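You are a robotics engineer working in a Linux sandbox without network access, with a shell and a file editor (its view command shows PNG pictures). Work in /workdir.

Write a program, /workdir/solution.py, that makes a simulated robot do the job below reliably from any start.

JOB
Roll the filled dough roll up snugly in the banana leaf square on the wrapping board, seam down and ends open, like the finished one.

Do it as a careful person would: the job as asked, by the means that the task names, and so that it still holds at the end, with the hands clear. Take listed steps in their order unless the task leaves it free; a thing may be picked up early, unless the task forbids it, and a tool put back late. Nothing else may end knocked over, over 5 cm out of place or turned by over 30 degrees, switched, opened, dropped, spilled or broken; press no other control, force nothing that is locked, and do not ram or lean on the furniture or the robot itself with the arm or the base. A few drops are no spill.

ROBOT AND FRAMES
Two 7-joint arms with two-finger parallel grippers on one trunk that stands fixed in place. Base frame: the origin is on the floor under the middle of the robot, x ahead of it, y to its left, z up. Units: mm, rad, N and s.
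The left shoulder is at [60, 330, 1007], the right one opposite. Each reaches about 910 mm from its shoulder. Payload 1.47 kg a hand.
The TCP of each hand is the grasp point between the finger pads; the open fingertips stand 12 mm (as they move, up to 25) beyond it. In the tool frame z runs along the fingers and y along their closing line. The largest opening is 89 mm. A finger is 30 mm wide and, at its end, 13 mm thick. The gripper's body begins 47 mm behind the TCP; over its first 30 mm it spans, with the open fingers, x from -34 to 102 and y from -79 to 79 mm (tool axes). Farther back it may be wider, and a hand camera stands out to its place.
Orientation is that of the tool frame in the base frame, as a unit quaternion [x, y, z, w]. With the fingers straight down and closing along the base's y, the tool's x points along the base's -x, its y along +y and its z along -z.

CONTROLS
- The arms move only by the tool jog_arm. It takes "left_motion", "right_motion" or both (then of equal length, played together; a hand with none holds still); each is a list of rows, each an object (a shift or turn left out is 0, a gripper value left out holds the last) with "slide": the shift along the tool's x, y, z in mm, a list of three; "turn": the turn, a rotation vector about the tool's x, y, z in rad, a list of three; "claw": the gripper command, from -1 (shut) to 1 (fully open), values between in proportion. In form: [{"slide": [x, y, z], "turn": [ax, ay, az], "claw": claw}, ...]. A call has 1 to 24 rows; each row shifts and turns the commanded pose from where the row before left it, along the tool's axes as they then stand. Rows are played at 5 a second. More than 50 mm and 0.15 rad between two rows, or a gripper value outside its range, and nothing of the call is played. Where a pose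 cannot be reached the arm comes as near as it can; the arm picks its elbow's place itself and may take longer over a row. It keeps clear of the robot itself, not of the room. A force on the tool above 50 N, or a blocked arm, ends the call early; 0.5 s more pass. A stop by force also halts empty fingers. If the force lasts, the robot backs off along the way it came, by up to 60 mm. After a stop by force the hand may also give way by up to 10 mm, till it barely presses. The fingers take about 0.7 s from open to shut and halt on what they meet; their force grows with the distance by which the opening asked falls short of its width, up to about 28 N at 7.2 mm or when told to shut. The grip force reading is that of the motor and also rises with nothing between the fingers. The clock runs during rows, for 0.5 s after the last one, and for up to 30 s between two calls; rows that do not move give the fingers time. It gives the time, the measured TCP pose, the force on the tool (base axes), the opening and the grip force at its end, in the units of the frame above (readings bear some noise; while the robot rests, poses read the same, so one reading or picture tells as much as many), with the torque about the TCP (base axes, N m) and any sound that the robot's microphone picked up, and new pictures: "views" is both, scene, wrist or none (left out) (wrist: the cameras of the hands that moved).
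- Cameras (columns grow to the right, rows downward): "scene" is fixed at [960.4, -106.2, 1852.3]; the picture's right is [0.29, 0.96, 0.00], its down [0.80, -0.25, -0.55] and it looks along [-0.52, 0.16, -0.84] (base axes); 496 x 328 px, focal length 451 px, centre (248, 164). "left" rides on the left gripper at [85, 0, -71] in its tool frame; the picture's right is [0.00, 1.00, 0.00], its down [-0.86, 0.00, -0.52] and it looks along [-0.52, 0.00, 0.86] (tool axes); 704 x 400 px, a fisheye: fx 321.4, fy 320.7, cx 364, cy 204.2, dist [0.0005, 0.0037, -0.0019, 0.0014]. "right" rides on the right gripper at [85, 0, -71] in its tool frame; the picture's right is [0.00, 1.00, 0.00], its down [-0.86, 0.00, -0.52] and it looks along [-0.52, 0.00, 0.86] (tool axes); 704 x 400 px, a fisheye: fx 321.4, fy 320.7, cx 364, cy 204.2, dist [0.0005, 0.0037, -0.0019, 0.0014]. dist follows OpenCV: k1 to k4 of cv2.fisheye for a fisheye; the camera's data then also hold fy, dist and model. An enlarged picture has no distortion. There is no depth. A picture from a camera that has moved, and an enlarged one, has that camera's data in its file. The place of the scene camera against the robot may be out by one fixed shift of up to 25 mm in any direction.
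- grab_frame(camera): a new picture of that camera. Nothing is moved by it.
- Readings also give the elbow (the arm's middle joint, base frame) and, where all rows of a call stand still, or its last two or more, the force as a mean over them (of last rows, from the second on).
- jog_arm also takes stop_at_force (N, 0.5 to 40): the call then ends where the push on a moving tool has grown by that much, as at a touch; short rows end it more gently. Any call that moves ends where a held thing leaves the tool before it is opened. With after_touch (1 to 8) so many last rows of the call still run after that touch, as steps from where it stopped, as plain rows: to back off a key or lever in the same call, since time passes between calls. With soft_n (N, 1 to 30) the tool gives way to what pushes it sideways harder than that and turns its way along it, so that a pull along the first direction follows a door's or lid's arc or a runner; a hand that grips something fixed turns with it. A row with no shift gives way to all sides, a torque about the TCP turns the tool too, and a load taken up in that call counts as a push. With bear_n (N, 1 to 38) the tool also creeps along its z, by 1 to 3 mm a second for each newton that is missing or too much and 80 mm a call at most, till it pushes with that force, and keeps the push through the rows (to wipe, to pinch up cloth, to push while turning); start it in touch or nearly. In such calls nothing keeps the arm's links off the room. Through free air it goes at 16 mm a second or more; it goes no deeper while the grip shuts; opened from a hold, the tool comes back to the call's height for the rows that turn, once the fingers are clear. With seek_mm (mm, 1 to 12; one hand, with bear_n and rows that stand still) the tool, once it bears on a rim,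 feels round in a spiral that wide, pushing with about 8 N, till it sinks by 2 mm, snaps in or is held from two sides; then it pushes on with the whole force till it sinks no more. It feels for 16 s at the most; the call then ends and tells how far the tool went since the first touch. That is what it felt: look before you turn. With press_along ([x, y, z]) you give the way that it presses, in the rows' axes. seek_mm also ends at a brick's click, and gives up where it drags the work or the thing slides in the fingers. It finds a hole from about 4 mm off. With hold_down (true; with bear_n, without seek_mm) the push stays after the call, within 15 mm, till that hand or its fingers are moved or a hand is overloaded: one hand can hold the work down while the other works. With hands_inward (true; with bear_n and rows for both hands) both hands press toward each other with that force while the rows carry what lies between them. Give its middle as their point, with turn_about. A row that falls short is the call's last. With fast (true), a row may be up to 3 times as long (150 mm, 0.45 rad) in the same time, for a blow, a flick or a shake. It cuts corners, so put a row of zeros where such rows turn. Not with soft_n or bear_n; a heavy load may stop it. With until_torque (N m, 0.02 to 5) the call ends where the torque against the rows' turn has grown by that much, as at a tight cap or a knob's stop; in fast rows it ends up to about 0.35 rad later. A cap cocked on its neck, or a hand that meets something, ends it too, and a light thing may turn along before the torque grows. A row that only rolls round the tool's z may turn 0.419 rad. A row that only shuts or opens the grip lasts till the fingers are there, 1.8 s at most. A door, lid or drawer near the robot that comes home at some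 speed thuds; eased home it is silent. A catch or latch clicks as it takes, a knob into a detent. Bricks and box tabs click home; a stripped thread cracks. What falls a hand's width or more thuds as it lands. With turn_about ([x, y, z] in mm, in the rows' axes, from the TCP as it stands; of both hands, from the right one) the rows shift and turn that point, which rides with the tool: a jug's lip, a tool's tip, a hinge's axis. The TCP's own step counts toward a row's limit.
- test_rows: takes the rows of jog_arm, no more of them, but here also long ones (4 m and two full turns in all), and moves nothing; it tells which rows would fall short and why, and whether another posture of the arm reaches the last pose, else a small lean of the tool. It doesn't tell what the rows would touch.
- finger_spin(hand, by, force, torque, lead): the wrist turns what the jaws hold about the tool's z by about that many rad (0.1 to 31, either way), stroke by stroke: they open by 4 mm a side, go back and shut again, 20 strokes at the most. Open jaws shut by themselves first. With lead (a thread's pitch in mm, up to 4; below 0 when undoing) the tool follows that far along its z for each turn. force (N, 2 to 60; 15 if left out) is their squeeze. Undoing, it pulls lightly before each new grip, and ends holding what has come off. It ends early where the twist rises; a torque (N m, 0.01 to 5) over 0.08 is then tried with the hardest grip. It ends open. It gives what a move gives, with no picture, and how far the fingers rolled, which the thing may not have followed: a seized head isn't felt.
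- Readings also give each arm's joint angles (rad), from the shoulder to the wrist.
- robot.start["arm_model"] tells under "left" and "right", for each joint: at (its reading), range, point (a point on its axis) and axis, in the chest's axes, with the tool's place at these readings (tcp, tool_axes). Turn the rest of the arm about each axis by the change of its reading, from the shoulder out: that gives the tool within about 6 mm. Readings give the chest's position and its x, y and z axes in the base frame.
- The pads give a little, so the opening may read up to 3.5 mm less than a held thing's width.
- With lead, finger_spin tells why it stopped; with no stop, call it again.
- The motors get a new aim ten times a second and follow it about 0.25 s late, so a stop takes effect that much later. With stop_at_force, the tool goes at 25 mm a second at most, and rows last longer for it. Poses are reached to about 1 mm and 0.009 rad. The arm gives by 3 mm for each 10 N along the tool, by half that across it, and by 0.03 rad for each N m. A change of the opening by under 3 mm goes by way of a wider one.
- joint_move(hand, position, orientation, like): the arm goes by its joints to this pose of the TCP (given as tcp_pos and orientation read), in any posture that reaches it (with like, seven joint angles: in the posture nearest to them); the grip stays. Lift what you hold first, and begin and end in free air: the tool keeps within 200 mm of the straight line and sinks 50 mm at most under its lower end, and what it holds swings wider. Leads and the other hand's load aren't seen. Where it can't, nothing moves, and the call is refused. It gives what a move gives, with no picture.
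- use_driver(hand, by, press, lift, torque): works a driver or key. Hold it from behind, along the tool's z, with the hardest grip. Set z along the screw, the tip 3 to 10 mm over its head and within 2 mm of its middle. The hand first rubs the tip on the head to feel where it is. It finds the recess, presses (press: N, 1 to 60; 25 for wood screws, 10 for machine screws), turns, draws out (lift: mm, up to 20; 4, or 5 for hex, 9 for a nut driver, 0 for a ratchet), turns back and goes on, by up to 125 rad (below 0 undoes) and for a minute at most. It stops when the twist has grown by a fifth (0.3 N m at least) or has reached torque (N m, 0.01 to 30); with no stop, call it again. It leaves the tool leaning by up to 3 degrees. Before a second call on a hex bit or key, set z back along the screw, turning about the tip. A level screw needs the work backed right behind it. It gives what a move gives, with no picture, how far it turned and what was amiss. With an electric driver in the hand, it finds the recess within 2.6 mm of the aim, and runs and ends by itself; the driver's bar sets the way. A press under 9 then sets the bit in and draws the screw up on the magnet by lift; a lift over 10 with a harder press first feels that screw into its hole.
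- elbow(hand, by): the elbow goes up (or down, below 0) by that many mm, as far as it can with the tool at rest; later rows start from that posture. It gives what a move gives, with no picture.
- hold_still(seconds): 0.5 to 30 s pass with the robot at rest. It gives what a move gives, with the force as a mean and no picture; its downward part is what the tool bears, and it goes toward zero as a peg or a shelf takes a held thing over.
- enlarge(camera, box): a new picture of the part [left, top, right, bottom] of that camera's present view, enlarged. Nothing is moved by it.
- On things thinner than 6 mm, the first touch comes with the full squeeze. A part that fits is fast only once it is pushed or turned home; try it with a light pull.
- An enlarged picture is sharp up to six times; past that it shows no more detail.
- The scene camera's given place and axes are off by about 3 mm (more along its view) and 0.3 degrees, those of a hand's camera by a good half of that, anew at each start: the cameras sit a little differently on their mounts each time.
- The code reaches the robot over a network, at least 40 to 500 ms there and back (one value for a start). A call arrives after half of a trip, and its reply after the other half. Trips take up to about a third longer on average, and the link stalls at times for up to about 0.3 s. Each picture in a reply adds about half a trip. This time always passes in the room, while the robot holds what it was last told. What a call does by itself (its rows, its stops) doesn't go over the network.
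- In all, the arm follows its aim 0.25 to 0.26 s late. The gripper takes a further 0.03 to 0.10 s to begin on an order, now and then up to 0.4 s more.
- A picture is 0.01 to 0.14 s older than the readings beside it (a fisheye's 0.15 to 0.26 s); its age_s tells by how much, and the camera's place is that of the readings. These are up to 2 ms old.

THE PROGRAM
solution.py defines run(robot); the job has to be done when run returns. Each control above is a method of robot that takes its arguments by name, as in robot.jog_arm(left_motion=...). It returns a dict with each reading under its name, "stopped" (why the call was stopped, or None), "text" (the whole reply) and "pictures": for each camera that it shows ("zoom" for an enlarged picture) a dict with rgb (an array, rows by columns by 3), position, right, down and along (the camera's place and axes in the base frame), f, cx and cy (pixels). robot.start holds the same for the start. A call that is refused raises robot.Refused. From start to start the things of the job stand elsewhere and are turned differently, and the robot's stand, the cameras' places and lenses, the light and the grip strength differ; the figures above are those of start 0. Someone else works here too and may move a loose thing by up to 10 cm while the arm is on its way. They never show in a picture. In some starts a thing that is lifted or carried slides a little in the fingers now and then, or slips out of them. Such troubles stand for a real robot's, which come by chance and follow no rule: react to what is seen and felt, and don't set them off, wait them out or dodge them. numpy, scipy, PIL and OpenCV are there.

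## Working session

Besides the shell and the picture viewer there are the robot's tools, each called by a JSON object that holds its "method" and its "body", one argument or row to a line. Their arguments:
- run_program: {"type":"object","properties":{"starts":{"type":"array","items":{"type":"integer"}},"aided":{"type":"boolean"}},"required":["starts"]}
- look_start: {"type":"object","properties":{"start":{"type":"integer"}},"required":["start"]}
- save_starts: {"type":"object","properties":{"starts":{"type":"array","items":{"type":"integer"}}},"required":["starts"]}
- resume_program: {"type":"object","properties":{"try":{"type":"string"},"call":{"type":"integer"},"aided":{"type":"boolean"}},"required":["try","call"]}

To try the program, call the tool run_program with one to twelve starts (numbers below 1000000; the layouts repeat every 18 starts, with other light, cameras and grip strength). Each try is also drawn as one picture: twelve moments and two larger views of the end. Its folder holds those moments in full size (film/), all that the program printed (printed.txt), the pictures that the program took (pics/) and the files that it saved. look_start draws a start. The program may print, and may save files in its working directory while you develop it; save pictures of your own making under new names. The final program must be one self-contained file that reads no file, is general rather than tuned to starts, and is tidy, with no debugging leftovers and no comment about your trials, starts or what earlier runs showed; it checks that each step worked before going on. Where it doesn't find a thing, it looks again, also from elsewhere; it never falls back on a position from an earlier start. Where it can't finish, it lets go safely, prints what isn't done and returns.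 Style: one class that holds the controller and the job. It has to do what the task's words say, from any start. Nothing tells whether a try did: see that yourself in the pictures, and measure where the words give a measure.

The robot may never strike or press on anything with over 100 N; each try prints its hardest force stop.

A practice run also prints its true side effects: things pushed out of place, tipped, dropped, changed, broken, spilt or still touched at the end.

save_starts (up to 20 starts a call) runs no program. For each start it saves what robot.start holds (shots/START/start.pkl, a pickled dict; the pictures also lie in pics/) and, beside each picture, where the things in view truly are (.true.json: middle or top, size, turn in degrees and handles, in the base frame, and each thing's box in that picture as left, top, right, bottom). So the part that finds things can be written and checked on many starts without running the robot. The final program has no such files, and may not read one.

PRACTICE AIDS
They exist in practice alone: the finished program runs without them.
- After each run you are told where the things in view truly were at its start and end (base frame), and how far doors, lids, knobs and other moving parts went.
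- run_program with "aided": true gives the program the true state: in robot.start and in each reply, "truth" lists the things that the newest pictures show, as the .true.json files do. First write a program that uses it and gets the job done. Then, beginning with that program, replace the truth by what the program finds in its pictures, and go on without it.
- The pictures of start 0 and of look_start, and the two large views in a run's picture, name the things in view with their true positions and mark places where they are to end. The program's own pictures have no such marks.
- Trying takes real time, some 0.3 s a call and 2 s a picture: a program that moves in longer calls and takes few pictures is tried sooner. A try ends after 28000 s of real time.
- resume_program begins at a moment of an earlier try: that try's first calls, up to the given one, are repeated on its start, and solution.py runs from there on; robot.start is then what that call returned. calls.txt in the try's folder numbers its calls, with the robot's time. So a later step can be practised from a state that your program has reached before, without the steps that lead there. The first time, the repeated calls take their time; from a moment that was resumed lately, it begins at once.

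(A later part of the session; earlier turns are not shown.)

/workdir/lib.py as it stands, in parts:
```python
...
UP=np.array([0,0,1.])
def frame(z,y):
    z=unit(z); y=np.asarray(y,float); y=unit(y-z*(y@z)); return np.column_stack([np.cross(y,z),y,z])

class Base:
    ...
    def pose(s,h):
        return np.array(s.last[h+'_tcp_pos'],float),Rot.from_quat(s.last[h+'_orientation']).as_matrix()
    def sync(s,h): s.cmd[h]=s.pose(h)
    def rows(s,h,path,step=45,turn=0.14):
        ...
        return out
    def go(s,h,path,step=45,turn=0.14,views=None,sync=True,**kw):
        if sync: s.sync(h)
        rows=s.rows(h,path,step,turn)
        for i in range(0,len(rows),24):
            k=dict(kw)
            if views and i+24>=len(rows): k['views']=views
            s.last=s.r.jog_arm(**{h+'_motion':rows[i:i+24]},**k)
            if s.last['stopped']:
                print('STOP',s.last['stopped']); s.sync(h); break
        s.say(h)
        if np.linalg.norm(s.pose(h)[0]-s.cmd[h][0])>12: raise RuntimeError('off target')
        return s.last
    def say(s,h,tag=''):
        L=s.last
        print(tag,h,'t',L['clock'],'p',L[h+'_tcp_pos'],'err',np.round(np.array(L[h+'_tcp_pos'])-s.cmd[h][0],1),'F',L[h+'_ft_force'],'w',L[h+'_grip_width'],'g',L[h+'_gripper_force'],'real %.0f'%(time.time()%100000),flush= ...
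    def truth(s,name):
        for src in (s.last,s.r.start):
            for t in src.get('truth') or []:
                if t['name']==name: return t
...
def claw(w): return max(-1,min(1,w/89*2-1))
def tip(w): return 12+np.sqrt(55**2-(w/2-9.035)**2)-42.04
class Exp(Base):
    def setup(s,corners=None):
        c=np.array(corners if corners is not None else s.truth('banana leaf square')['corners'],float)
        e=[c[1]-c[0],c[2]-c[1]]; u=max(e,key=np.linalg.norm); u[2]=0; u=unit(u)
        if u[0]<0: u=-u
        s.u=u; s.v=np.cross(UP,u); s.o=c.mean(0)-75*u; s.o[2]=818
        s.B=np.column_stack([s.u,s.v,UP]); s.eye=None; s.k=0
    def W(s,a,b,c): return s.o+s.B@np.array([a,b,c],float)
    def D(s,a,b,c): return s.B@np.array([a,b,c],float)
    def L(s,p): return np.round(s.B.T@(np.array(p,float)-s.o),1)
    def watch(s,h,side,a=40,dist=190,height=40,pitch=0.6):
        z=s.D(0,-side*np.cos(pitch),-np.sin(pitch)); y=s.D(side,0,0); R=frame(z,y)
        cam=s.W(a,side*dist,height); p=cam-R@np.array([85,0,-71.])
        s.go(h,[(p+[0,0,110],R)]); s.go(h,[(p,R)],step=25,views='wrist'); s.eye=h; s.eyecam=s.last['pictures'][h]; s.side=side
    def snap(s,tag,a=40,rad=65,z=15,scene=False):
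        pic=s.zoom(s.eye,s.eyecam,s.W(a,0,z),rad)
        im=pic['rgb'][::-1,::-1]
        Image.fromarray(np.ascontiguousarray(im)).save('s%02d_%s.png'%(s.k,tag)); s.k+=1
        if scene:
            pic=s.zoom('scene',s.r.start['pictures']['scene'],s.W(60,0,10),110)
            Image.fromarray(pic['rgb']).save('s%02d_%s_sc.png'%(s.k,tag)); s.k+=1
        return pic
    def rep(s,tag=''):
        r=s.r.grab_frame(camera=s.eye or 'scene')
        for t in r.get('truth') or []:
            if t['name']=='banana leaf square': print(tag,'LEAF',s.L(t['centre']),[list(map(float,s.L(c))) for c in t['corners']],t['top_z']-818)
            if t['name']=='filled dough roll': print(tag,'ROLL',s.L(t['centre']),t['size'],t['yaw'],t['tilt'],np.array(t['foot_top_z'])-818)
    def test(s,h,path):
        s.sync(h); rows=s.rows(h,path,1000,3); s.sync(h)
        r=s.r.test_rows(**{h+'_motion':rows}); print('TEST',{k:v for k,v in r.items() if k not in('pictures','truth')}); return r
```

View /workdir/m.png

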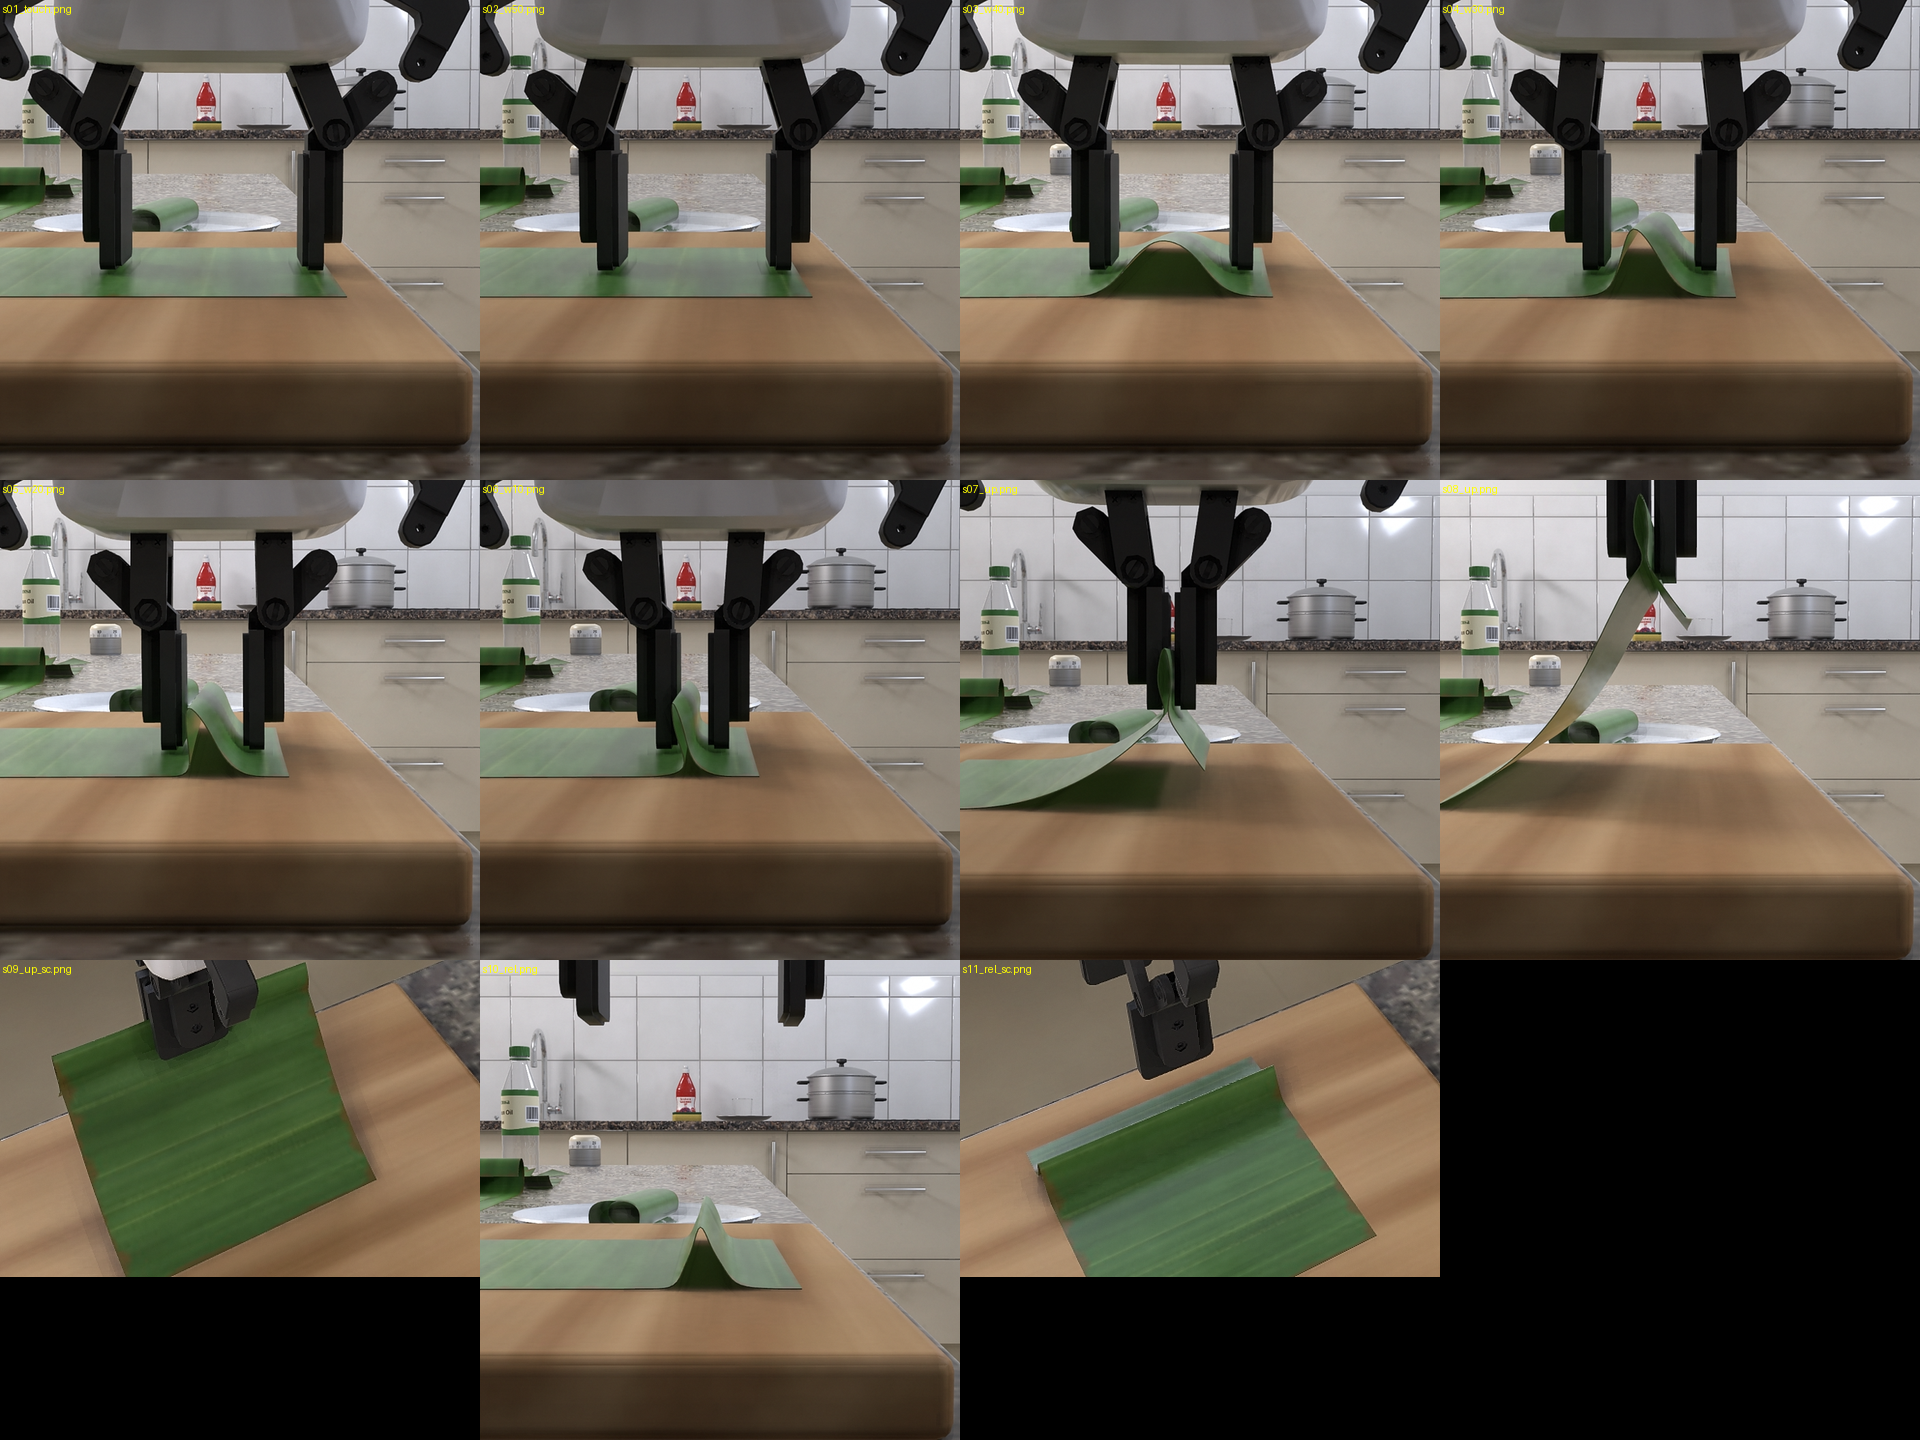

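```bash
cd /workdir; python3 - <<'E'
s=open('lib.py').read()
s=s.replace("views=None,sync=True,**kw):\n        if sync: s.sync(h)\n        rows=s.rows(h,path,step,turn)","views=None,sync=False,wait=0,quiet=False,**kw):\n        if sync: s.sync(h)\n        rows=s.rows(h,path,step,turn)+[{}]*0+[{'slide':[0,0,0]}]*wait")
s=s.replace("        s.say(h)\n        if np","        if not quiet: s.say(h)\n        if np")
s=s.replace("42.04\nclass","42.04+1.0\nclass")
s+='''
    def fix(s,h):
        t=s.cmd[h]; s.go(h,[t],wait=1,quiet=True); s.go(h,[t],sync=True,wait=1)
    def FP(s,a,z,th,w,side=1,v=0,flip=False):
        """pose with inner tip edge of front (side=1) / rear (-1) finger or middle (0) at (a,z)"""
        t=np.radians(th); zz=s.D(-np.sin(t),0,-np.cos(t)); y=s.D(np.cos(t),0,-np.sin(t))
        p=s.W(a,v,z)-side*y*w/2-zz*tip(w)
        return (p,frame(zz,-y if flip else y),claw(w))
    def fpath(s,pts,side=1,res=3.0,v=0):
        """interpolate (a,z,th,w) finely"""
        out=[]; pts=[np.array(p,float) for p in pts]
        for p,q in zip(pts,pts[1:]):
            d=q-p; n=max(1,int(np.ceil(max(np.hypot(d[0],d[1])/res,abs(d[2])/(1.5*res),abs(d[3])/(2*res)))))
            out+=[s.FP(*(p+d*(i+1)/n),side=side,v=v) for i in range(n)]
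        return out
'''
s=s.replace("if t['name']=='banana leaf square': print(tag,'LEAF',s.L(t['centre']),[list(map(float,s.L(c))) for c in t['corners']],t['top_z']-818)","if t['name']=='banana leaf square': print(tag,'LEAF',' '.join('(%.0f %.0f %.0f)'%tuple(s.L(c)) for c in t['corners']),'top',t['top_z']-818)")
s=s.replace("print(tag,'ROLL',s.L(t['centre']),t['size'],t['yaw'],t['tilt'],np.array(t['foot_top_z'])-818)","print(tag,'ROLL',s.L(t['centre']),t['size'],'yaw',t['yaw'],'tilt',t['tilt'],np.array(t['foot_top_z'])-818); s.roll=s.L(t['centre'])")
s=s.replace("""print(tag,h,'t',L['clock'],'p',L[h+'_tcp_pos'],'err',np.round(np.array(L[h+'_tcp_pos'])-s.cmd[h][0],1),'F',L[h+'_ft_force'],'w',L[h+'_grip_width'],'g',L[h+'_gripper_force'],'real %.0f'%(time.time()%100000),flush=True)""","""print(tag,h[0],'t',L['clock'],'err',np.round(s.B.T@(np.array(L[h+'_tcp_pos'])-s.cmd[h][0]),1),'F',np.round(s.B.T@L[h+'_ft_force'],1),'w',L[h+'_grip_width'],'g',L[h+'_gripper_force'],flush=True)""")
open('lib.py','w').write(s)
E
cat > e4.py <<'E'
def run(robot):
    b=Exp(robot); b.setup()
    t=b.truth('filled dough roll'); roll=np.array(t['centre']); a=np.radians(t['yaw']); ax=np.array([np.cos(a),np.sin(a),0])
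    h='right'
    # drag the leaf
    Q=frame(-UP,b.v)
    b.go(h,[(b.W(70,0,80),Q,claw(60)),(b.W(70,0,28),Q)],step=30); b.fix(h)
    b.go(h,[(b.W(70,0,15),Q)],step=1,stop_at_force=2); z=b.L(b.pose(h)[0])[2]; print('touch',z-tip(60))
    b.go(h,[(b.W(70,0,z-.5),Q)]); b.go(h,[(b.W(35,0,z-.5),Q)],step=4,wait=1)
    b.go(h,[(b.W(35,0,60),Q)],step=10); b.go(h,[(b.W(-120,-100,150),frame(-UP,b.u))])
    h='left'
    y=np.cross(UP,ax); y*=np.sign(y[1]); R=frame(-UP,y)
    b.go(h,[(roll+[0,0,80],R,claw(45))]); g=roll+[0,0,tip(26)-4]
    b.go(h,[(g+[0,0,15],R)],step=15); b.fix(h); b.go(h,[(g,R)],step=5)
    b.go(h,[(g,R,claw(30)),(g,R,claw(23))],wait=2)
    b.go(h,[(g+[0,0,80],R)],step=20)
    Q=frame(-UP,b.u)
    b.go(h,[(b.W(29,0,90),Q),(b.W(29,0,45),Q)],step=30); b.fix(h)
    b.go(h,[(b.W(29,0,tip(26)+4.5),Q)],step=3,wait=1); b.go(h,[(b.W(29,0,tip(26)+4.5),Q,claw(40))],wait=2)
    b.go(h,[(b.W(29,0,100),Q)],step=15)
    b.watch('left',1,a=30,dist=280,height=30); b.rep(); b.snap('start',a=10,rad=70)
    h='right'
    b.go(h,[b.FP(-55,40,-35,0),b.FP(-52,-2,-35,0)],step=25); b.fix(h); b.snap('ready',a=10,rad=70)
    pts=[(-52,-2,-35,0),(-50,-10,-35,0),(-36,-10,-35,0),(-32,2,-35,0),(-23,15,-30,0),(-10,22,-20,0),(4,24,-10,0),(20,22,0,0),(36,21,0,10),(44.5,20,0,40),(44.5,12,0,40),(44,6,0,40),(43,6,0,28),(42,6,0,24)]
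    for i in range(1,len(pts)):
        b.go(h,b.fpath(pts[i-1:i+1]))
        if i>1: b.snap('p%d'%i,a=10,rad=70)
    b.rep()
E
cat lib.py e4.py > solution.py
```

```text
(no output)
```

{"method": "run_program", "body": {
  "starts": [17],
  "aided": true
}}

```text
start 17: the program ran to its end; ended at 70 s after 55 calls; force stops 0; side effects: leaf square is still touched; picture: runs/007_start17/film.png
truly, at the start (base frame, mm): banana leaf square middle [532.0, -34.0, 818.0]; filled dough roll middle [369.0, 200.0, 813.0], turned -43.0 degrees; wrapping board middle [534.0, -32.0, 809.0], turned -45.0 degrees; blue saucer middle [369.0, 200.0, 808.0], turned 137.0 degrees; finished leaf roll middle [710.0, -202.0, 815.0], turned -53.0 degrees; white saucer middle [711.0, -202.0, 808.0], turned 135.0 degrees; starch tub lid middle [622.0, 198.0, 897.0], turned 135.0 degrees; starch tub middle [622.0, 198.0, 850.0], turned 135.0 degrees; steel mixing bowl middle [544.0, 403.0, 845.0], turned 135.0 degrees
truly, at the end (base frame, mm): banana leaf square middle [517.0, -49.0, 823.0]; filled dough roll middle [501.0, -67.0, 827.0], turned -44.0 degrees; wrapping board middle [534.0, -32.0, 809.0], turned -45.0 degrees; blue saucer middle [369.0, 200.0, 808.0], turned 137.0 degrees; finished leaf roll middle [710.0, -202.0, 815.0], turned -53.0 degrees; white saucer middle [711.0, -202.0, 808.0], turned 135.0 degrees; starch tub lid middle [622.0, 198.0, 897.0], turned 135.0 degrees; starch tub middle [622.0, 198.0, 850.0], turned 135.0 degrees; steel mixing bowl middle [544.0, 403.0, 845.0], turned 135.0 degrees; bean tub lid middle [718.0, 315.0, 897.0], turned 135.0 degrees; bean tub middle [718.0, 315.0, 850.0], turned 135.0 degrees
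row 7 (right hand): the force on the tool changed by as much as was asked; the commanded pose now lies on the row's line, as far along as the tool got
 r t 6.4 err [0. 0. 0.] F [ 0.4 -0.6  1.4] w 59.8 g 0.1
touch 0.3924948989628412
 r t 7.2 err [0.3 0.2 0.5] F [-0.9 -0.5  2.4] w 59.8 g 0.5
 r t 9.7 err [0.3 0.4 0.4] F [ 0.8 -0.2  2.4] w 59.8 g 0.3
 r t 11.1 err [-0.2  1.1  0.2] F [ 0.  -0.6  0.6] w 59.8 g 0.1
 r t 14.1 err [ 0.3  0.3 -0.1] F [-0.6 -0.4  0.2] w 59.8 g 0.1
 l t 15.8 err [-2.5  0.9  1.3] F [-0.4 -0.   0.2] w 45.4 g 0.1
 l t 17.1 err [-1.1  0.3  1.7] F [-0.4 -0.6  0.3] w 45.4 g 0.1
 l t 19.0 err [ 0.6  1.  -0.6] F [-0.3 -0.1  0.1] w 45.4 g 0.0
 l t 20.1 err [ 1.7  1.8 -1.7] F [-0.9 -0.1 -0.7] w 45.4 g 0.1
 l t 21.7 err [ 1.6  1.  -2. ] F [-0.6  0.7 -0.3] w 25.5 g 4.5
 l t 23.1 err [ 1.6  1.7 -1.2] F [-0.1  1.  -0.4] w 25.5 g 4.0
 l t 26.0 err [-0.   2.1 -0.8] F [-1.   0.1 -0.1] w 25.5 g 4.4
 l t 27.9 err [ 0.2 -0.6 -0.4] F [ 0.4 -0.2 -0.5] w 25.5 g 3.8
 l t 29.7 err [ 1.2 -0.4 -1.3] F [ 0.6 -0.6 -0.4] w 25.5 g 4.2
 l t 31.1 err [ 1.2 -0.3 -1.3] F [-0.1 -1.4 -0.2] w 39.5 g 0.0
 l t 32.6 err [-2.2 -0.7 -1.6] F [ 0.6 -0.3  0.5] w 39.5 g 0.0
 l t 35.3 err [-0.2 -0.5  0.2] F [-1.   0.8 -0.1] w 39.5 g 0.1
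 l t 37.0 err [ 0.5 -1.2 -2.4] F [-0.7  0.6 -1. ] w 39.5 g 0.0
 LEAF (-35 58 -1) (-35 -57 -1) (115 -57 0) (115 58 0) top 0.0
 ROLL [29.4 -2.5  9. ] [72.0, 26.0, 17.0] yaw -43.0 tilt 3 [-1. 18.]
 r t 41.1 err [ 0.   0.6 -0.2] F [ 0.6 -0.6  0.8] w 0.1 g 20.0
 r t 43.2 err [-0.1 -0.3 -0.4] F [ 0.3 -0.6 -0.2] w 0.1 g 20.0
 r t 44.8 err [-0.1 -0.4 -0.1] F [ 0.1 -0.1  0.1] w 0.1 g 19.4
 r t 46.4 err [ 0.3  0.1 -0.3] F [-1.3 -0.4 -0.3] w 0.1 g 19.8
 r t 48.5 err [ 0.8 -0.7  0.3] F [-0.5 -0.9  0.6] w 0.1 g 19.7
 r t 51.1 err [ 0.4 -0.1 -0.4] F [ 0.1  0.5 -0.6] w 0.1 g 19.2
 r t 53.2 err [ 0.1 -0.6  0.3] F [ 0.1 -0.1  0.2] w 0.1 g 19.8
 r t 55.4 err [ 0.   0.3 -0.4] F [-0.1  0.   1.1] w 0.1 g 19.0
 r t 57.7 err [ 0.3  1.  -0.7] F [ 0.1  0.4 -1.4] w 0.1 g 20.3
 r t 60.5 err [ 0.2 -0.4 -0.4] F [ 0.5 -1.1  0.4] w 10.4 g 0.1
 r t 62.6 err [ 0.2 -0.3 -1.1] F [-0.1 -0.1  0.1] w 39.5 g 0.1
 r t 64.4 err [ 0.5 -0.2 -0.3] F [-0.6  0.1  0. ] w 39.5 g 0.2
 r t 66.2 err [-0.3  0.6 -0.2] F [ 1.3  0.4 -0.2] w 39.5 g 0.1
 r t 67.8 err [-0.3  0.5 -0.8] F [-0.4  0.2 -0.4] w 27.7 g 0.1
 r t 69.1 err [ 0.2  0.7 -1. ] F [-0.6 -1.  -0.3] w 26.8 g 8.9
 LEAF (17 -56 13) (112 -61 0) (118 53 0) (14 58 8) top 21.0
 ROLL [30.1 -1.8  9. ] [72.0, 26.0, 17.0] yaw -44.0 tilt 3 [-1. 18.]
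```

```bash
cd /workdir; cat > sm.py <<'E'
import sys,glob,os
from PIL import Image,ImageDraw
# strip montage of the snaps of the newest (or named) run
run=sys.argv[1] if len(sys.argv)>1 and sys.argv[1]!='-' else sorted(glob.glob('/workdir/runs/*'))[-1]
pat=sys.argv[2] if len(sys.argv)>2 else 's[0-9]*.png'
cols=int(sys.argv[3]) if len(sys.argv)>3 else 4
w=int(sys.argv[4]) if len(sys.argv)>4 else 400
fs=sorted(glob.glob(run+'/'+pat)); ims=[]
for f in fs:
    i=Image.open(f).convert('RGB')
    if abs(i.width-i.height)<3: i=i.crop((0,int(i.height*.15),i.width,int(i.height*.75)))
    i=i.resize((w,int(i.height*w/i.width)),Image.LANCZOS); ImageDraw.Draw(i).text((3,3),os.path.basename(f)[:-4],fill=(255,0,255)); ims.append(i)
h=max(i.height for i in ims); rows=(len(ims)+cols-1)//cols
M=Image.new('RGB',(w*cols,h*rows))
for k,i in enumerate(ims): M.paste(i,((k%cols)*w,(k//cols)*h))
M.save('/workdir/m.png'); print(run,len(ims))
E
python3 sm.py; cat runs/007_start17/calls.txt | tail -32 | tr '\n' ';'
```

```text
/workdir/runs/007_start17 14
24 37.1 s grab_frame;25 37.2 s enlarge;26 41.1 s jog_arm;27 42.2 s jog_arm;28 43.2 s jog_arm;29 43.2 s enlarge;30 44.8 s jog_arm;31 46.4 s jog_arm;32 46.4 s enlarge;33 48.5 s jog_arm;34 48.8 s enlarge;35 51.1 s jog_arm;36 51.2 s enlarge;37 53.2 s jog_arm;38 53.3 s enlarge;39 55.4 s jog_arm;40 55.4 s enlarge;41 57.7 s jog_arm;42 57.7 s enlarge;43 60.5 s jog_arm;44 60.5 s enlarge;45 62.6 s jog_arm;46 62.7 s enlarge;47 64.4 s jog_arm;48 64.5 s enlarge;49 66.2 s jog_arm;50 66.3 s enlarge;51 67.8 s jog_arm;52 67.8 s enlarge;53 69.1 s jog_arm;54 69.1 s enlarge;55 69.8 s grab_frame;
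```

View /workdir/m.png

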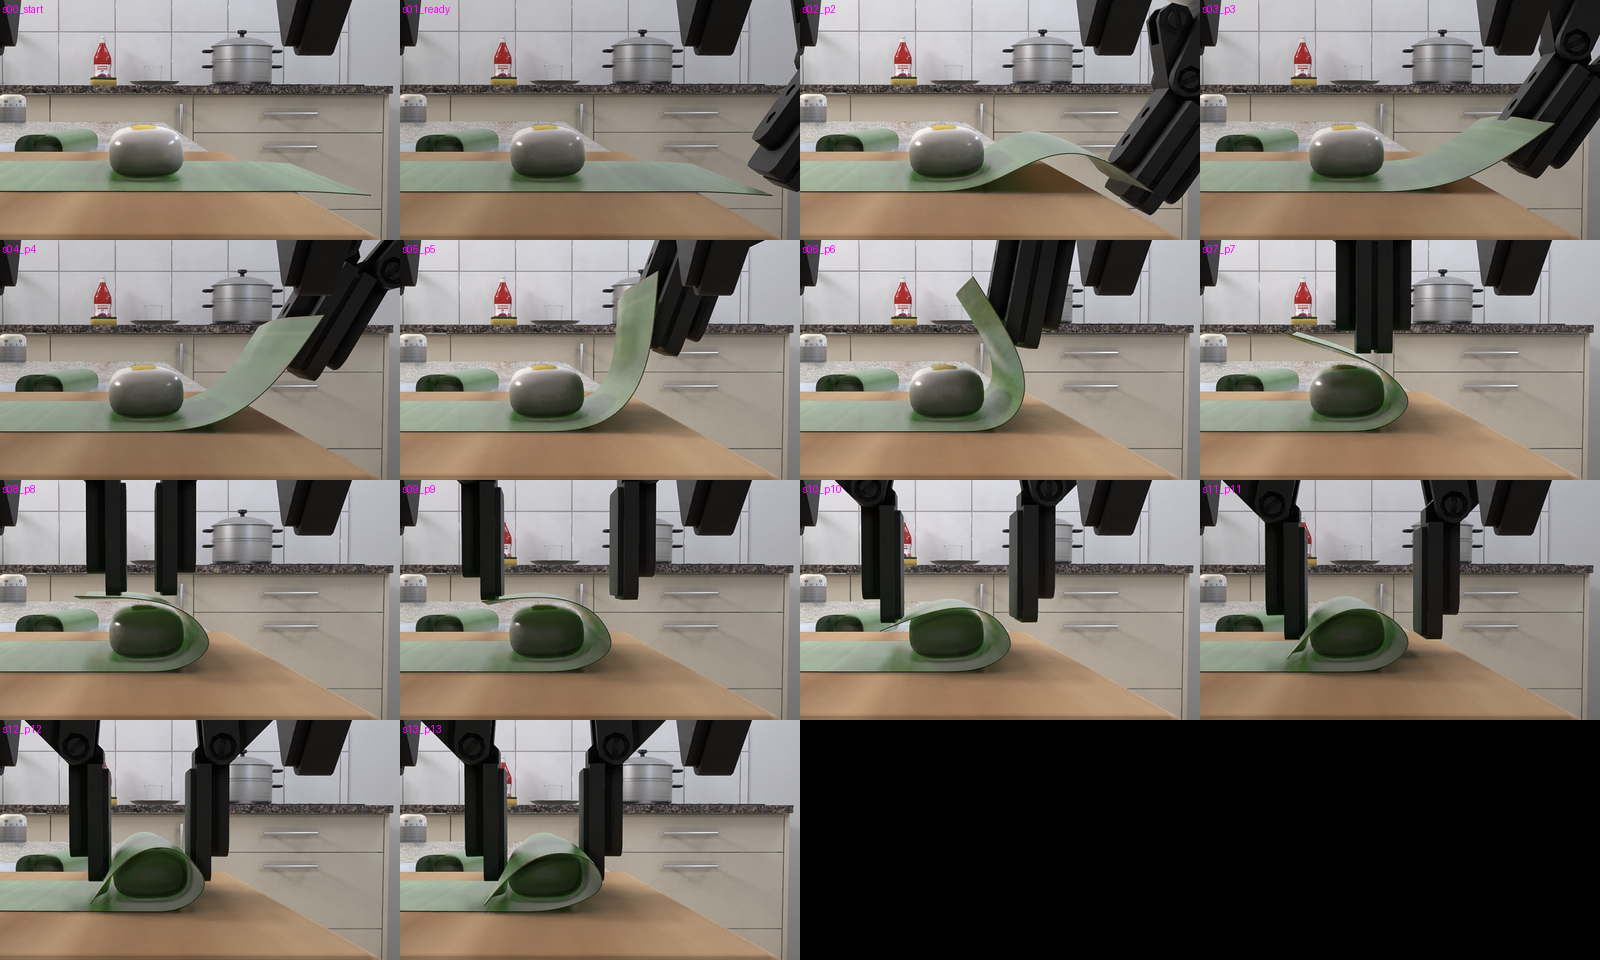

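```bash
cd /workdir; cat >> lib.py <<'E'
    def resume(s,corners,eye='left'):
        s.setup(corners); s.eye=eye; s.eyecam=s.r.grab_frame(camera=eye)['pictures'][eye]
        s.scenecam=None
    def cur(s,h,side=1,w=None):
        p,R=s.cmd[h]; w=s.last[h+'_grip_width'] if w is None else w
        z=s.B.T@R[:,2]; th=np.degrees(np.arctan2(-z[0],-z[2])); t=np.radians(th)
        q=s.L(p+R[:,2]*tip(w)+side*w/2*s.D(np.cos(t),0,-np.sin(t)))
        return (q[0],q[2],th,w)
def rot(p,deg):
    t=np.radians(deg); return np.array([p[0]*np.cos(t)+p[1]*np.sin(t),-p[0]*np.sin(t)+p[1]*np.cos(t)])
C17=[[438.0, -46.0, 818.0], [519.0, -128.0, 818.0], [625.0, -22.0, 818.0], [544.0, 60.0, 818.0]]
E
cat > e5.py <<'E'
def run(robot):
    b=Exp(robot); b.resume(C17); h='right'
    S=lambda t:b.snap(t,a=40,rad=55)
    print(b.cur(h,0)); S('start')
    w=24
    pts=[b.cur(h,0,w),(31,11,12,w),(34,15,25,w),(38,17,42,w),(39,14.5,44,w)]
    for i in range(1,len(pts)):
        b.go(h,b.fpath(pts[i-1:i+1],side=0)); S('t%d'%i)
    c=b.cur(h,-1,26.5); print(c)
    pts=[c,(c[0],c[1]-3,35,30),(c[0],c[1]-6,20,38),(c[0]+1,c[1]-7,5,50),(c[0]+8,c[1]-2,0,60),(c[0]+16,c[1],0,60),(c[0]+26,c[1]-1,0,60),(c[0]+36,c[1]-3,0,60),(c[0]+36,c[1]+25,0,60)]
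    for i in range(1,len(pts)):
        b.go(h,b.fpath(pts[i-1:i+1],side=-1)); S('u%d'%i)
    b.rep()
E
cat lib.py e5.py > solution.py
```

```text
(no output)
```

{"method": "resume_program", "body": {
  "try": "007_start17",
  "call": 55,
  "aided": true
}}

```text
start 17: the program ran to its end; ended at 94 s after 27 calls; force stops 0; side effects: none; picture: runs/008_start17/film.png
truly, at the start (base frame, mm): banana leaf square middle [532.0, -34.0, 818.0]; filled dough roll middle [369.0, 200.0, 813.0], turned -43.0 degrees; wrapping board middle [534.0, -32.0, 809.0], turned -45.0 degrees; blue saucer middle [369.0, 200.0, 808.0], turned 137.0 degrees; finished leaf roll middle [710.0, -202.0, 815.0], turned -53.0 degrees; white saucer middle [711.0, -202.0, 808.0], turned 135.0 degrees; starch tub lid middle [622.0, 198.0, 897.0], turned 135.0 degrees; starch tub middle [622.0, 198.0, 850.0], turned 135.0 degrees; steel mixing bowl middle [544.0, 403.0, 845.0], turned 135.0 degrees
truly, at the end (base frame, mm): banana leaf square middle [512.0, -59.0, 823.0]; filled dough roll middle [509.0, -63.0, 827.0], turned -44.0 degrees; wrapping board middle [534.0, -32.0, 809.0], turned -45.0 degrees; blue saucer middle [369.0, 200.0, 808.0], turned 137.0 degrees; starch tub lid middle [622.0, 198.0, 897.0], turned 135.0 degrees; starch tub middle [622.0, 198.0, 850.0], turned 135.0 degrees; finished leaf roll middle [710.0, -202.0, 815.0], turned -53.0 degrees; white saucer middle [711.0, -202.0, 808.0], turned 135.0 degrees; bean tub lid middle [718.0, 315.0, 897.0], turned 135.0 degrees; bean tub middle [718.0, 315.0, 850.0], turned 135.0 degrees; steel mixing bowl middle [544.0, 403.0, 845.0], turned 135.0 degrees
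(np.float64(29.7), np.float64(5.1), np.float64(0.062268258788467236), 26.9)
 r t 71.2 err [ 0.4 -0.8  0.1] F [-1.2  0.2  0.5] w 26.9 g 7.3
 r t 72.8 err [-0.8 -0.3  0.6] F [ 0.6 -0.4 -0.3] w 26.3 g 7.5
 r t 74.7 err [0.2 0.1 1.1] F [-0.5 -0.1  0.3] w 26.2 g 6.3
 r t 76.0 err [-1.1 -0.5  2.5] F [-0.5  0.2 -0.7] w 26.2 g 6.1
(np.float64(29.5), np.float64(23.8), np.float64(44.00000000000001), 26.5)
 r t 78.4 err [-2.4 -0.5  3.1] F [ 0.2 -0.8 -0.1] w 30.2 g 0.0
 r t 81.0 err [-1.8  0.1  2.6] F [-0.1  0.1  0.2] w 37.9 g 0.2
 r t 83.0 err [-2.1  0.1  3. ] F [ 0.1 -0.1  0.4] w 49.4 g 0.0
 r t 84.7 err [-1.8  0.8  3.3] F [0.8 0.2 0.1] w 60.7 g 0.0
 r t 86.4 err [-2.2  0.3  4. ] F [-0.4 -0.1 -0.6] w 60.7 g 0.1
 r t 88.4 err [-2.9 -0.6  4.4] F [0.2 0.1 0.2] w 60.7 g 0.0
 r t 90.3 err [-2.8  0.1  4. ] F [-0.7  0.   0.3] w 60.7 g 0.0
 r t 93.3 err [-3.  -0.6  5.1] F [ 0.6  0.1 -0.4] w 60.7 g 0.0
 LEAF (-20 -58 35) (114 -65 0) (120 50 0) (-16 57 32) top 35.0
 ROLL [38.6 -4.6  9. ] [72.0, 26.0, 17.0] yaw -44.0 tilt 4 [-1. 18.]
```

```bash
cd /workdir; python3 sm.py
```

```text
/workdir/runs/008_start17 13
```

View /workdir/m.png

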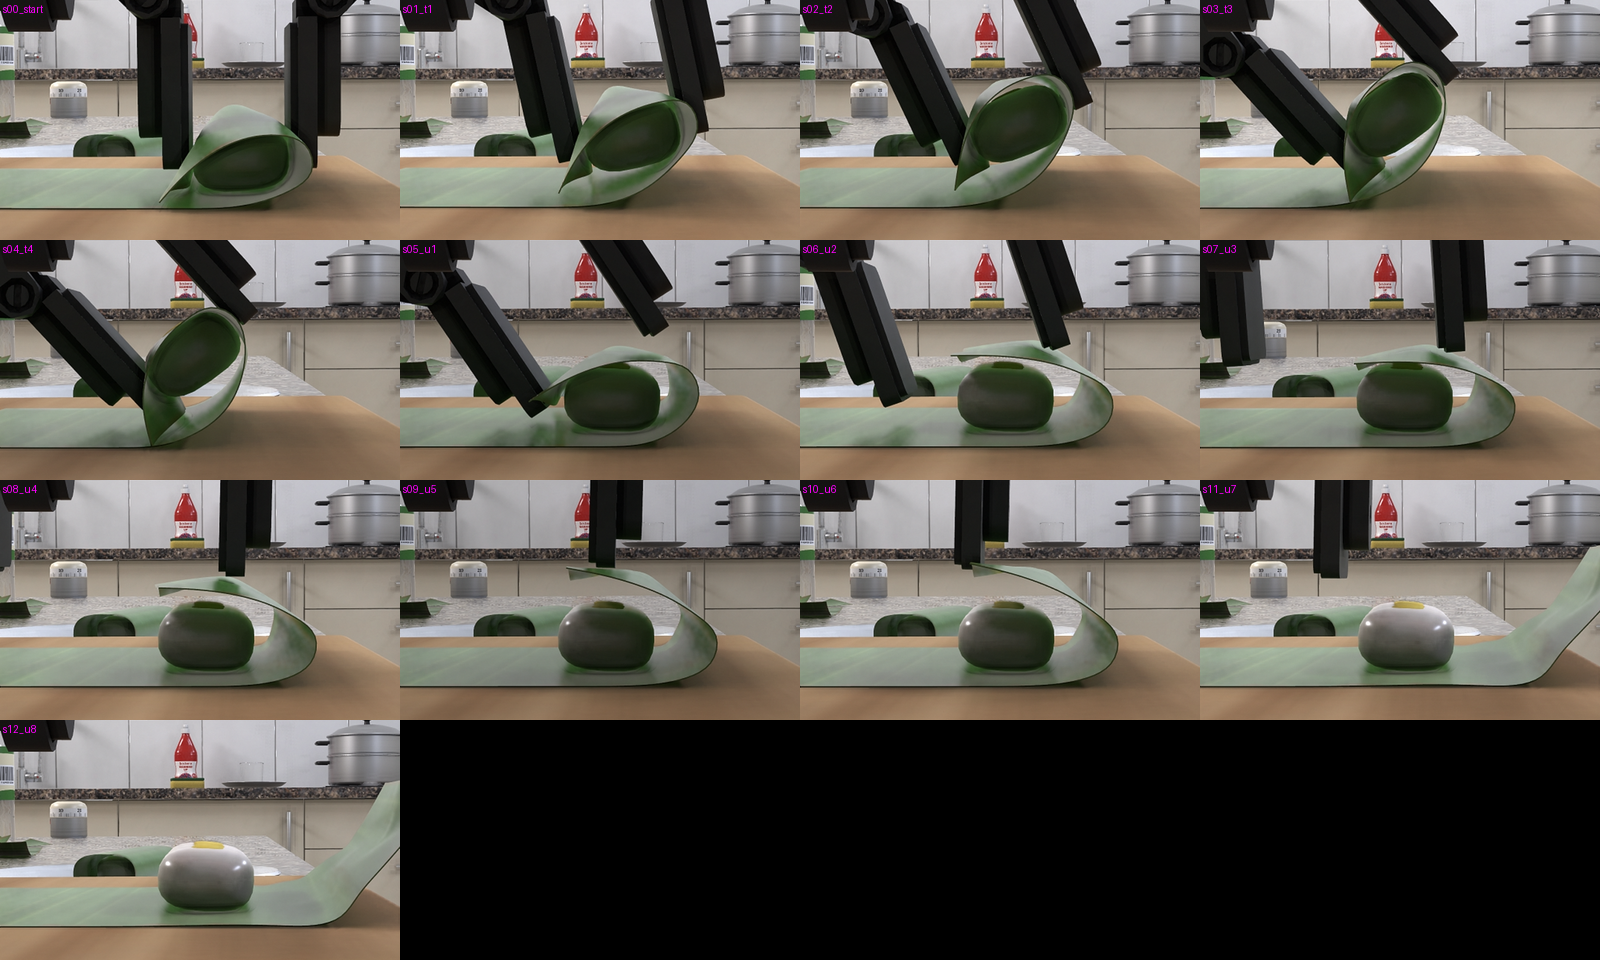

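```bash
cd /workdir; python3 - <<'E'
s=open('lib.py').read()
s=s.replace("""'F',np.round(s.B.T@L[h+'_ft_force'],1),""","""'rot',np.round(np.degrees(s.B.T@Rot.from_matrix(s.pose(h)[1]@s.cmd[h][1].T).as_rotvec()),1),'F',np.round(s.B.T@L[h+'_ft_force'],1),""")
s=s.replace("            if s.last['stopped']:\n","            for ln in s.last['text'].split('\\n'):\n                if not ln.startswith(('left','right','chest','clock','stopped')) or 'short' in ln: print('NOTE',ln[:200])\n            if s.last['stopped']:\n")
s=s.replace("print('STOP',s.last['stopped'])","print('STOP',s.last['stopped'][:70])")
open('lib.py','w').write(s)
E
cat > e6.py <<'E'
def run(robot):
    b=Exp(robot); b.resume(C17); h='right'
    def F(tag):
        b.last=robot.hold_still(seconds=1.5); print(tag,np.round(b.B.T@b.last[h+'_ft_force'],2))
    b.test(h,[b.FP(40,60,0,24,0),b.FP(40,20,45,24,0),b.FP(40,30,60,24,0)])
    b.test(h,[b.FP(-10,60,0,24,0),b.FP(-10,10,-45,24,0),b.FP(-10,10,-70,24,0)])
    # finger outline: touch bare board beyond the leaf
    for th in (0,20,40):
        b.go(h,[b.FP(135,50,th,20),b.FP(135,16,th,20)],step=25); b.fix(h)
        b.go(h,[b.FP(135,-4,th,20)],step=1,stop_at_force=2,quiet=True); print('touch',th,b.cur(h,1))
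        print(b.last['right_joint angles'])
        b.go(h,[b.FP(135,30,th,20)],step=25,quiet=True)
    # leaf on board
    b.go(h,[b.FP(100,30,0,0),b.FP(100,5,0,0)],step=25); b.fix(h); F('free')
    b.go(h,[b.FP(100,-3,0,0)],step=1); F('press')
    b.go(h,[b.FP(108,-3,0,0)],step=1); F('leaf/board +'); b.rep()
    b.go(h,[b.FP(100,-3,0,0)],step=1); F('leaf/board -'); b.rep()
    # dough on leaf, pressed from the top
    b.go(h,[b.FP(100,40,0,0),b.FP(29,40,0,0),b.FP(29,22,0,0)],step=25); b.fix(h)
    b.go(h,[b.FP(29,14.5,0,0)],step=1); F('press'); b.snap('press')
    b.go(h,[b.FP(37,14.5,0,0)],step=1); F('dough +'); b.rep(); b.snap('drag')
    b.go(h,[b.FP(37,40,0,0)],step=5); b.rep()
    # finger on board
    b.go(h,[b.FP(150,40,0,0),b.FP(150,5,0,0)],step=25); b.fix(h)
    b.go(h,[b.FP(150,-2,0,0)],step=1); F('press')
    b.go(h,[b.FP(156,-2,0,0)],step=1); F('finger/board +')
    b.go(h,[b.FP(156,40,0,0)],step=5)
E
cat lib.py e6.py > solution.py
```

```text
(no output)
```

{"method": "resume_program", "body": {
  "try": "007_start17",
  "call": 25,
  "aided": true
}}

```text
start 17: the program crashed; ended at 56 s after 14 calls; force stops 0; side effects: none; picture: runs/009_start17/film.png
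truly, at the start (base frame, mm): banana leaf square middle [532.0, -34.0, 818.0]; filled dough roll middle [369.0, 200.0, 813.0], turned -43.0 degrees; wrapping board middle [534.0, -32.0, 809.0], turned -45.0 degrees; blue saucer middle [369.0, 200.0, 808.0], turned 137.0 degrees; finished leaf roll middle [710.0, -202.0, 815.0], turned -53.0 degrees; white saucer middle [711.0, -202.0, 808.0], turned 135.0 degrees; starch tub lid middle [622.0, 198.0, 897.0], turned 135.0 degrees; starch tub middle [622.0, 198.0, 850.0], turned 135.0 degrees; steel mixing bowl middle [544.0, 403.0, 845.0], turned 135.0 degrees
truly, at the end (base frame, mm): banana leaf square middle [507.0, -59.0, 818.0]; filled dough roll middle [501.0, -68.0, 827.0], turned -43.0 degrees; wrapping board middle [534.0, -32.0, 809.0], turned -45.0 degrees; blue saucer middle [369.0, 200.0, 808.0], turned 137.0 degrees; starch tub lid middle [622.0, 198.0, 897.0], turned 135.0 degrees; starch tub middle [622.0, 198.0, 850.0], turned 135.0 degrees; finished leaf roll middle [710.0, -202.0, 815.0], turned -53.0 degrees; white saucer middle [711.0, -202.0, 808.0], turned 135.0 degrees; bean tub lid middle [718.0, 315.0, 897.0], turned 135.0 degrees; bean tub middle [718.0, 315.0, 850.0], turned 135.0 degrees; steel mixing bowl middle [544.0, 403.0, 845.0], turned 135.0 degrees
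TEST {'stopped': None, 'text': 'right hand would fall short: row 2, 3 (row 2: the arm is stretched; short by 4.0 mm and 0.052 rad; no clear posture reaches the last pose from here)', 'right hand would fall short': 'row 2, 3 (row 2: the arm is stretched; short by 4.0 mm and 0.052 rad; no clear posture reaches the last pose from here)'}
TEST {'stopped': None, 'text': 'every row is in reach', 'every row is in reach': ''}
 r t 39.9 err [-1.2 -2.3 -0.8] rot [-0.1  0.3 -0. ] F [-0.1  1.2  0. ] w 20.0 g 0.1
 r t 41.8 err [-0.1 -0.4 -0.2] rot [-0.1  0.2 -0. ] F [-0.4 -0.6  0.3] w 20.0 g 0.1
STOP stopped in row 17 (right hand): the force on the tool changed by as mu
touch 0 (np.float64(136.1), np.float64(0.5), np.float64(0.3175645620025339), 20.0)
[-0.03, 0.761, 0.813, 1.559, -0.604, 1.093, -1.422]
 r t 48.3 err [ 0.1 -0.4  0.2] rot [ 0.  -0.3 -0.1] F [-0.6 -0.1  0.1] w 20.0 g 0.0
 r t 50.3 err [-0.2 -0.1  0.2] rot [ 0.  -0.3 -0.1] F [-0.5 -0.2  0.1] w 20.0 g 0.1
STOP stopped in row 18 (right hand): the force on the tool changed by as mu
touch 20 (np.float64(133.8), np.float64(2.1), np.float64(19.758741548892814), 20.0)
[0.325, 1.077, 0.675, 0.84, -0.583, 1.717, -1.536]
NOTE right hand out of reach, approached as far as the arm can: row 1 (row 1: the arm is stretched; short by 5.0 mm and 0.087 rad)
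 r t 56.4 err [-7.8 -0.3 17.5] rot [  0.  -18.3   0.4] F [-0.4  0.6 -0.8] w 20.0 g 0.1
Traceback (most recent call last):
  File "solution.py", line 134, in run
    b.go(h,[b.FP(135,50,th,20),b.FP(135,16,th,20)],step=25); b.fix(h)
    ~~~~^^^^^^^^^^^^^^^^^^^^^^^^^^^^^^^^^^^^^^^^^^^^^^^^^^^
  File "solution.py", line 46, in go
    if np.linalg.norm(s.pose(h)[0]-s.cmd[h][0])>12: raise RuntimeError('off target')
                                                    ^^^^^^^^^^^^^^^^^^^^^^^^^^^^^^^^
RuntimeError: off target
```

```bash
cd /workdir; cat $(ls -d runs/* | tail -1)/printed.txt | grep -v "^ r t" | head -40
```

```text
TEST {'stopped': None, 'text': 'right hand would fall short: row 2, 3 (row 2: the arm is stretched; short by 4.0 mm and 0.052 rad; no clear posture reaches the last pose from here)', 'right hand would fall short': 'row 2, 3 (row 2: the arm is stretched; short by 4.0 mm and 0.052 rad; no clear posture reaches the last pose from here)'}
TEST {'stopped': None, 'text': 'every row is in reach', 'every row is in reach': ''}
STOP stopped in row 17 (right hand): the force on the tool changed by as mu
touch 0 (np.float64(136.1), np.float64(0.5), np.float64(0.3175645620025339), 20.0)
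[-0.03, 0.761, 0.813, 1.559, -0.604, 1.093, -1.422]
STOP stopped in row 18 (right hand): the force on the tool changed by as mu
touch 20 (np.float64(133.8), np.float64(2.1), np.float64(19.758741548892814), 20.0)
[0.325, 1.077, 0.675, 0.84, -0.583, 1.717, -1.536]
NOTE right hand out of reach, approached as far as the arm can: row 1 (row 1: the arm is stretched; short by 5.0 mm and 0.087 rad)
Traceback (most recent call last):
  File "solution.py", line 134, in run
    b.go(h,[b.FP(135,50,th,20),b.FP(135,16,th,20)],step=25); b.fix(h)
    ~~~~^^^^^^^^^^^^^^^^^^^^^^^^^^^^^^^^^^^^^^^^^^^^^^^^^^^
  File "solution.py", line 46, in go
    if np.linalg.norm(s.pose(h)[0]-s.cmd[h][0])>12: raise RuntimeError('off target')
                                                    ^^^^^^^^^^^^^^^^^^^^^^^^^^^^^^^^
RuntimeError: off target
```

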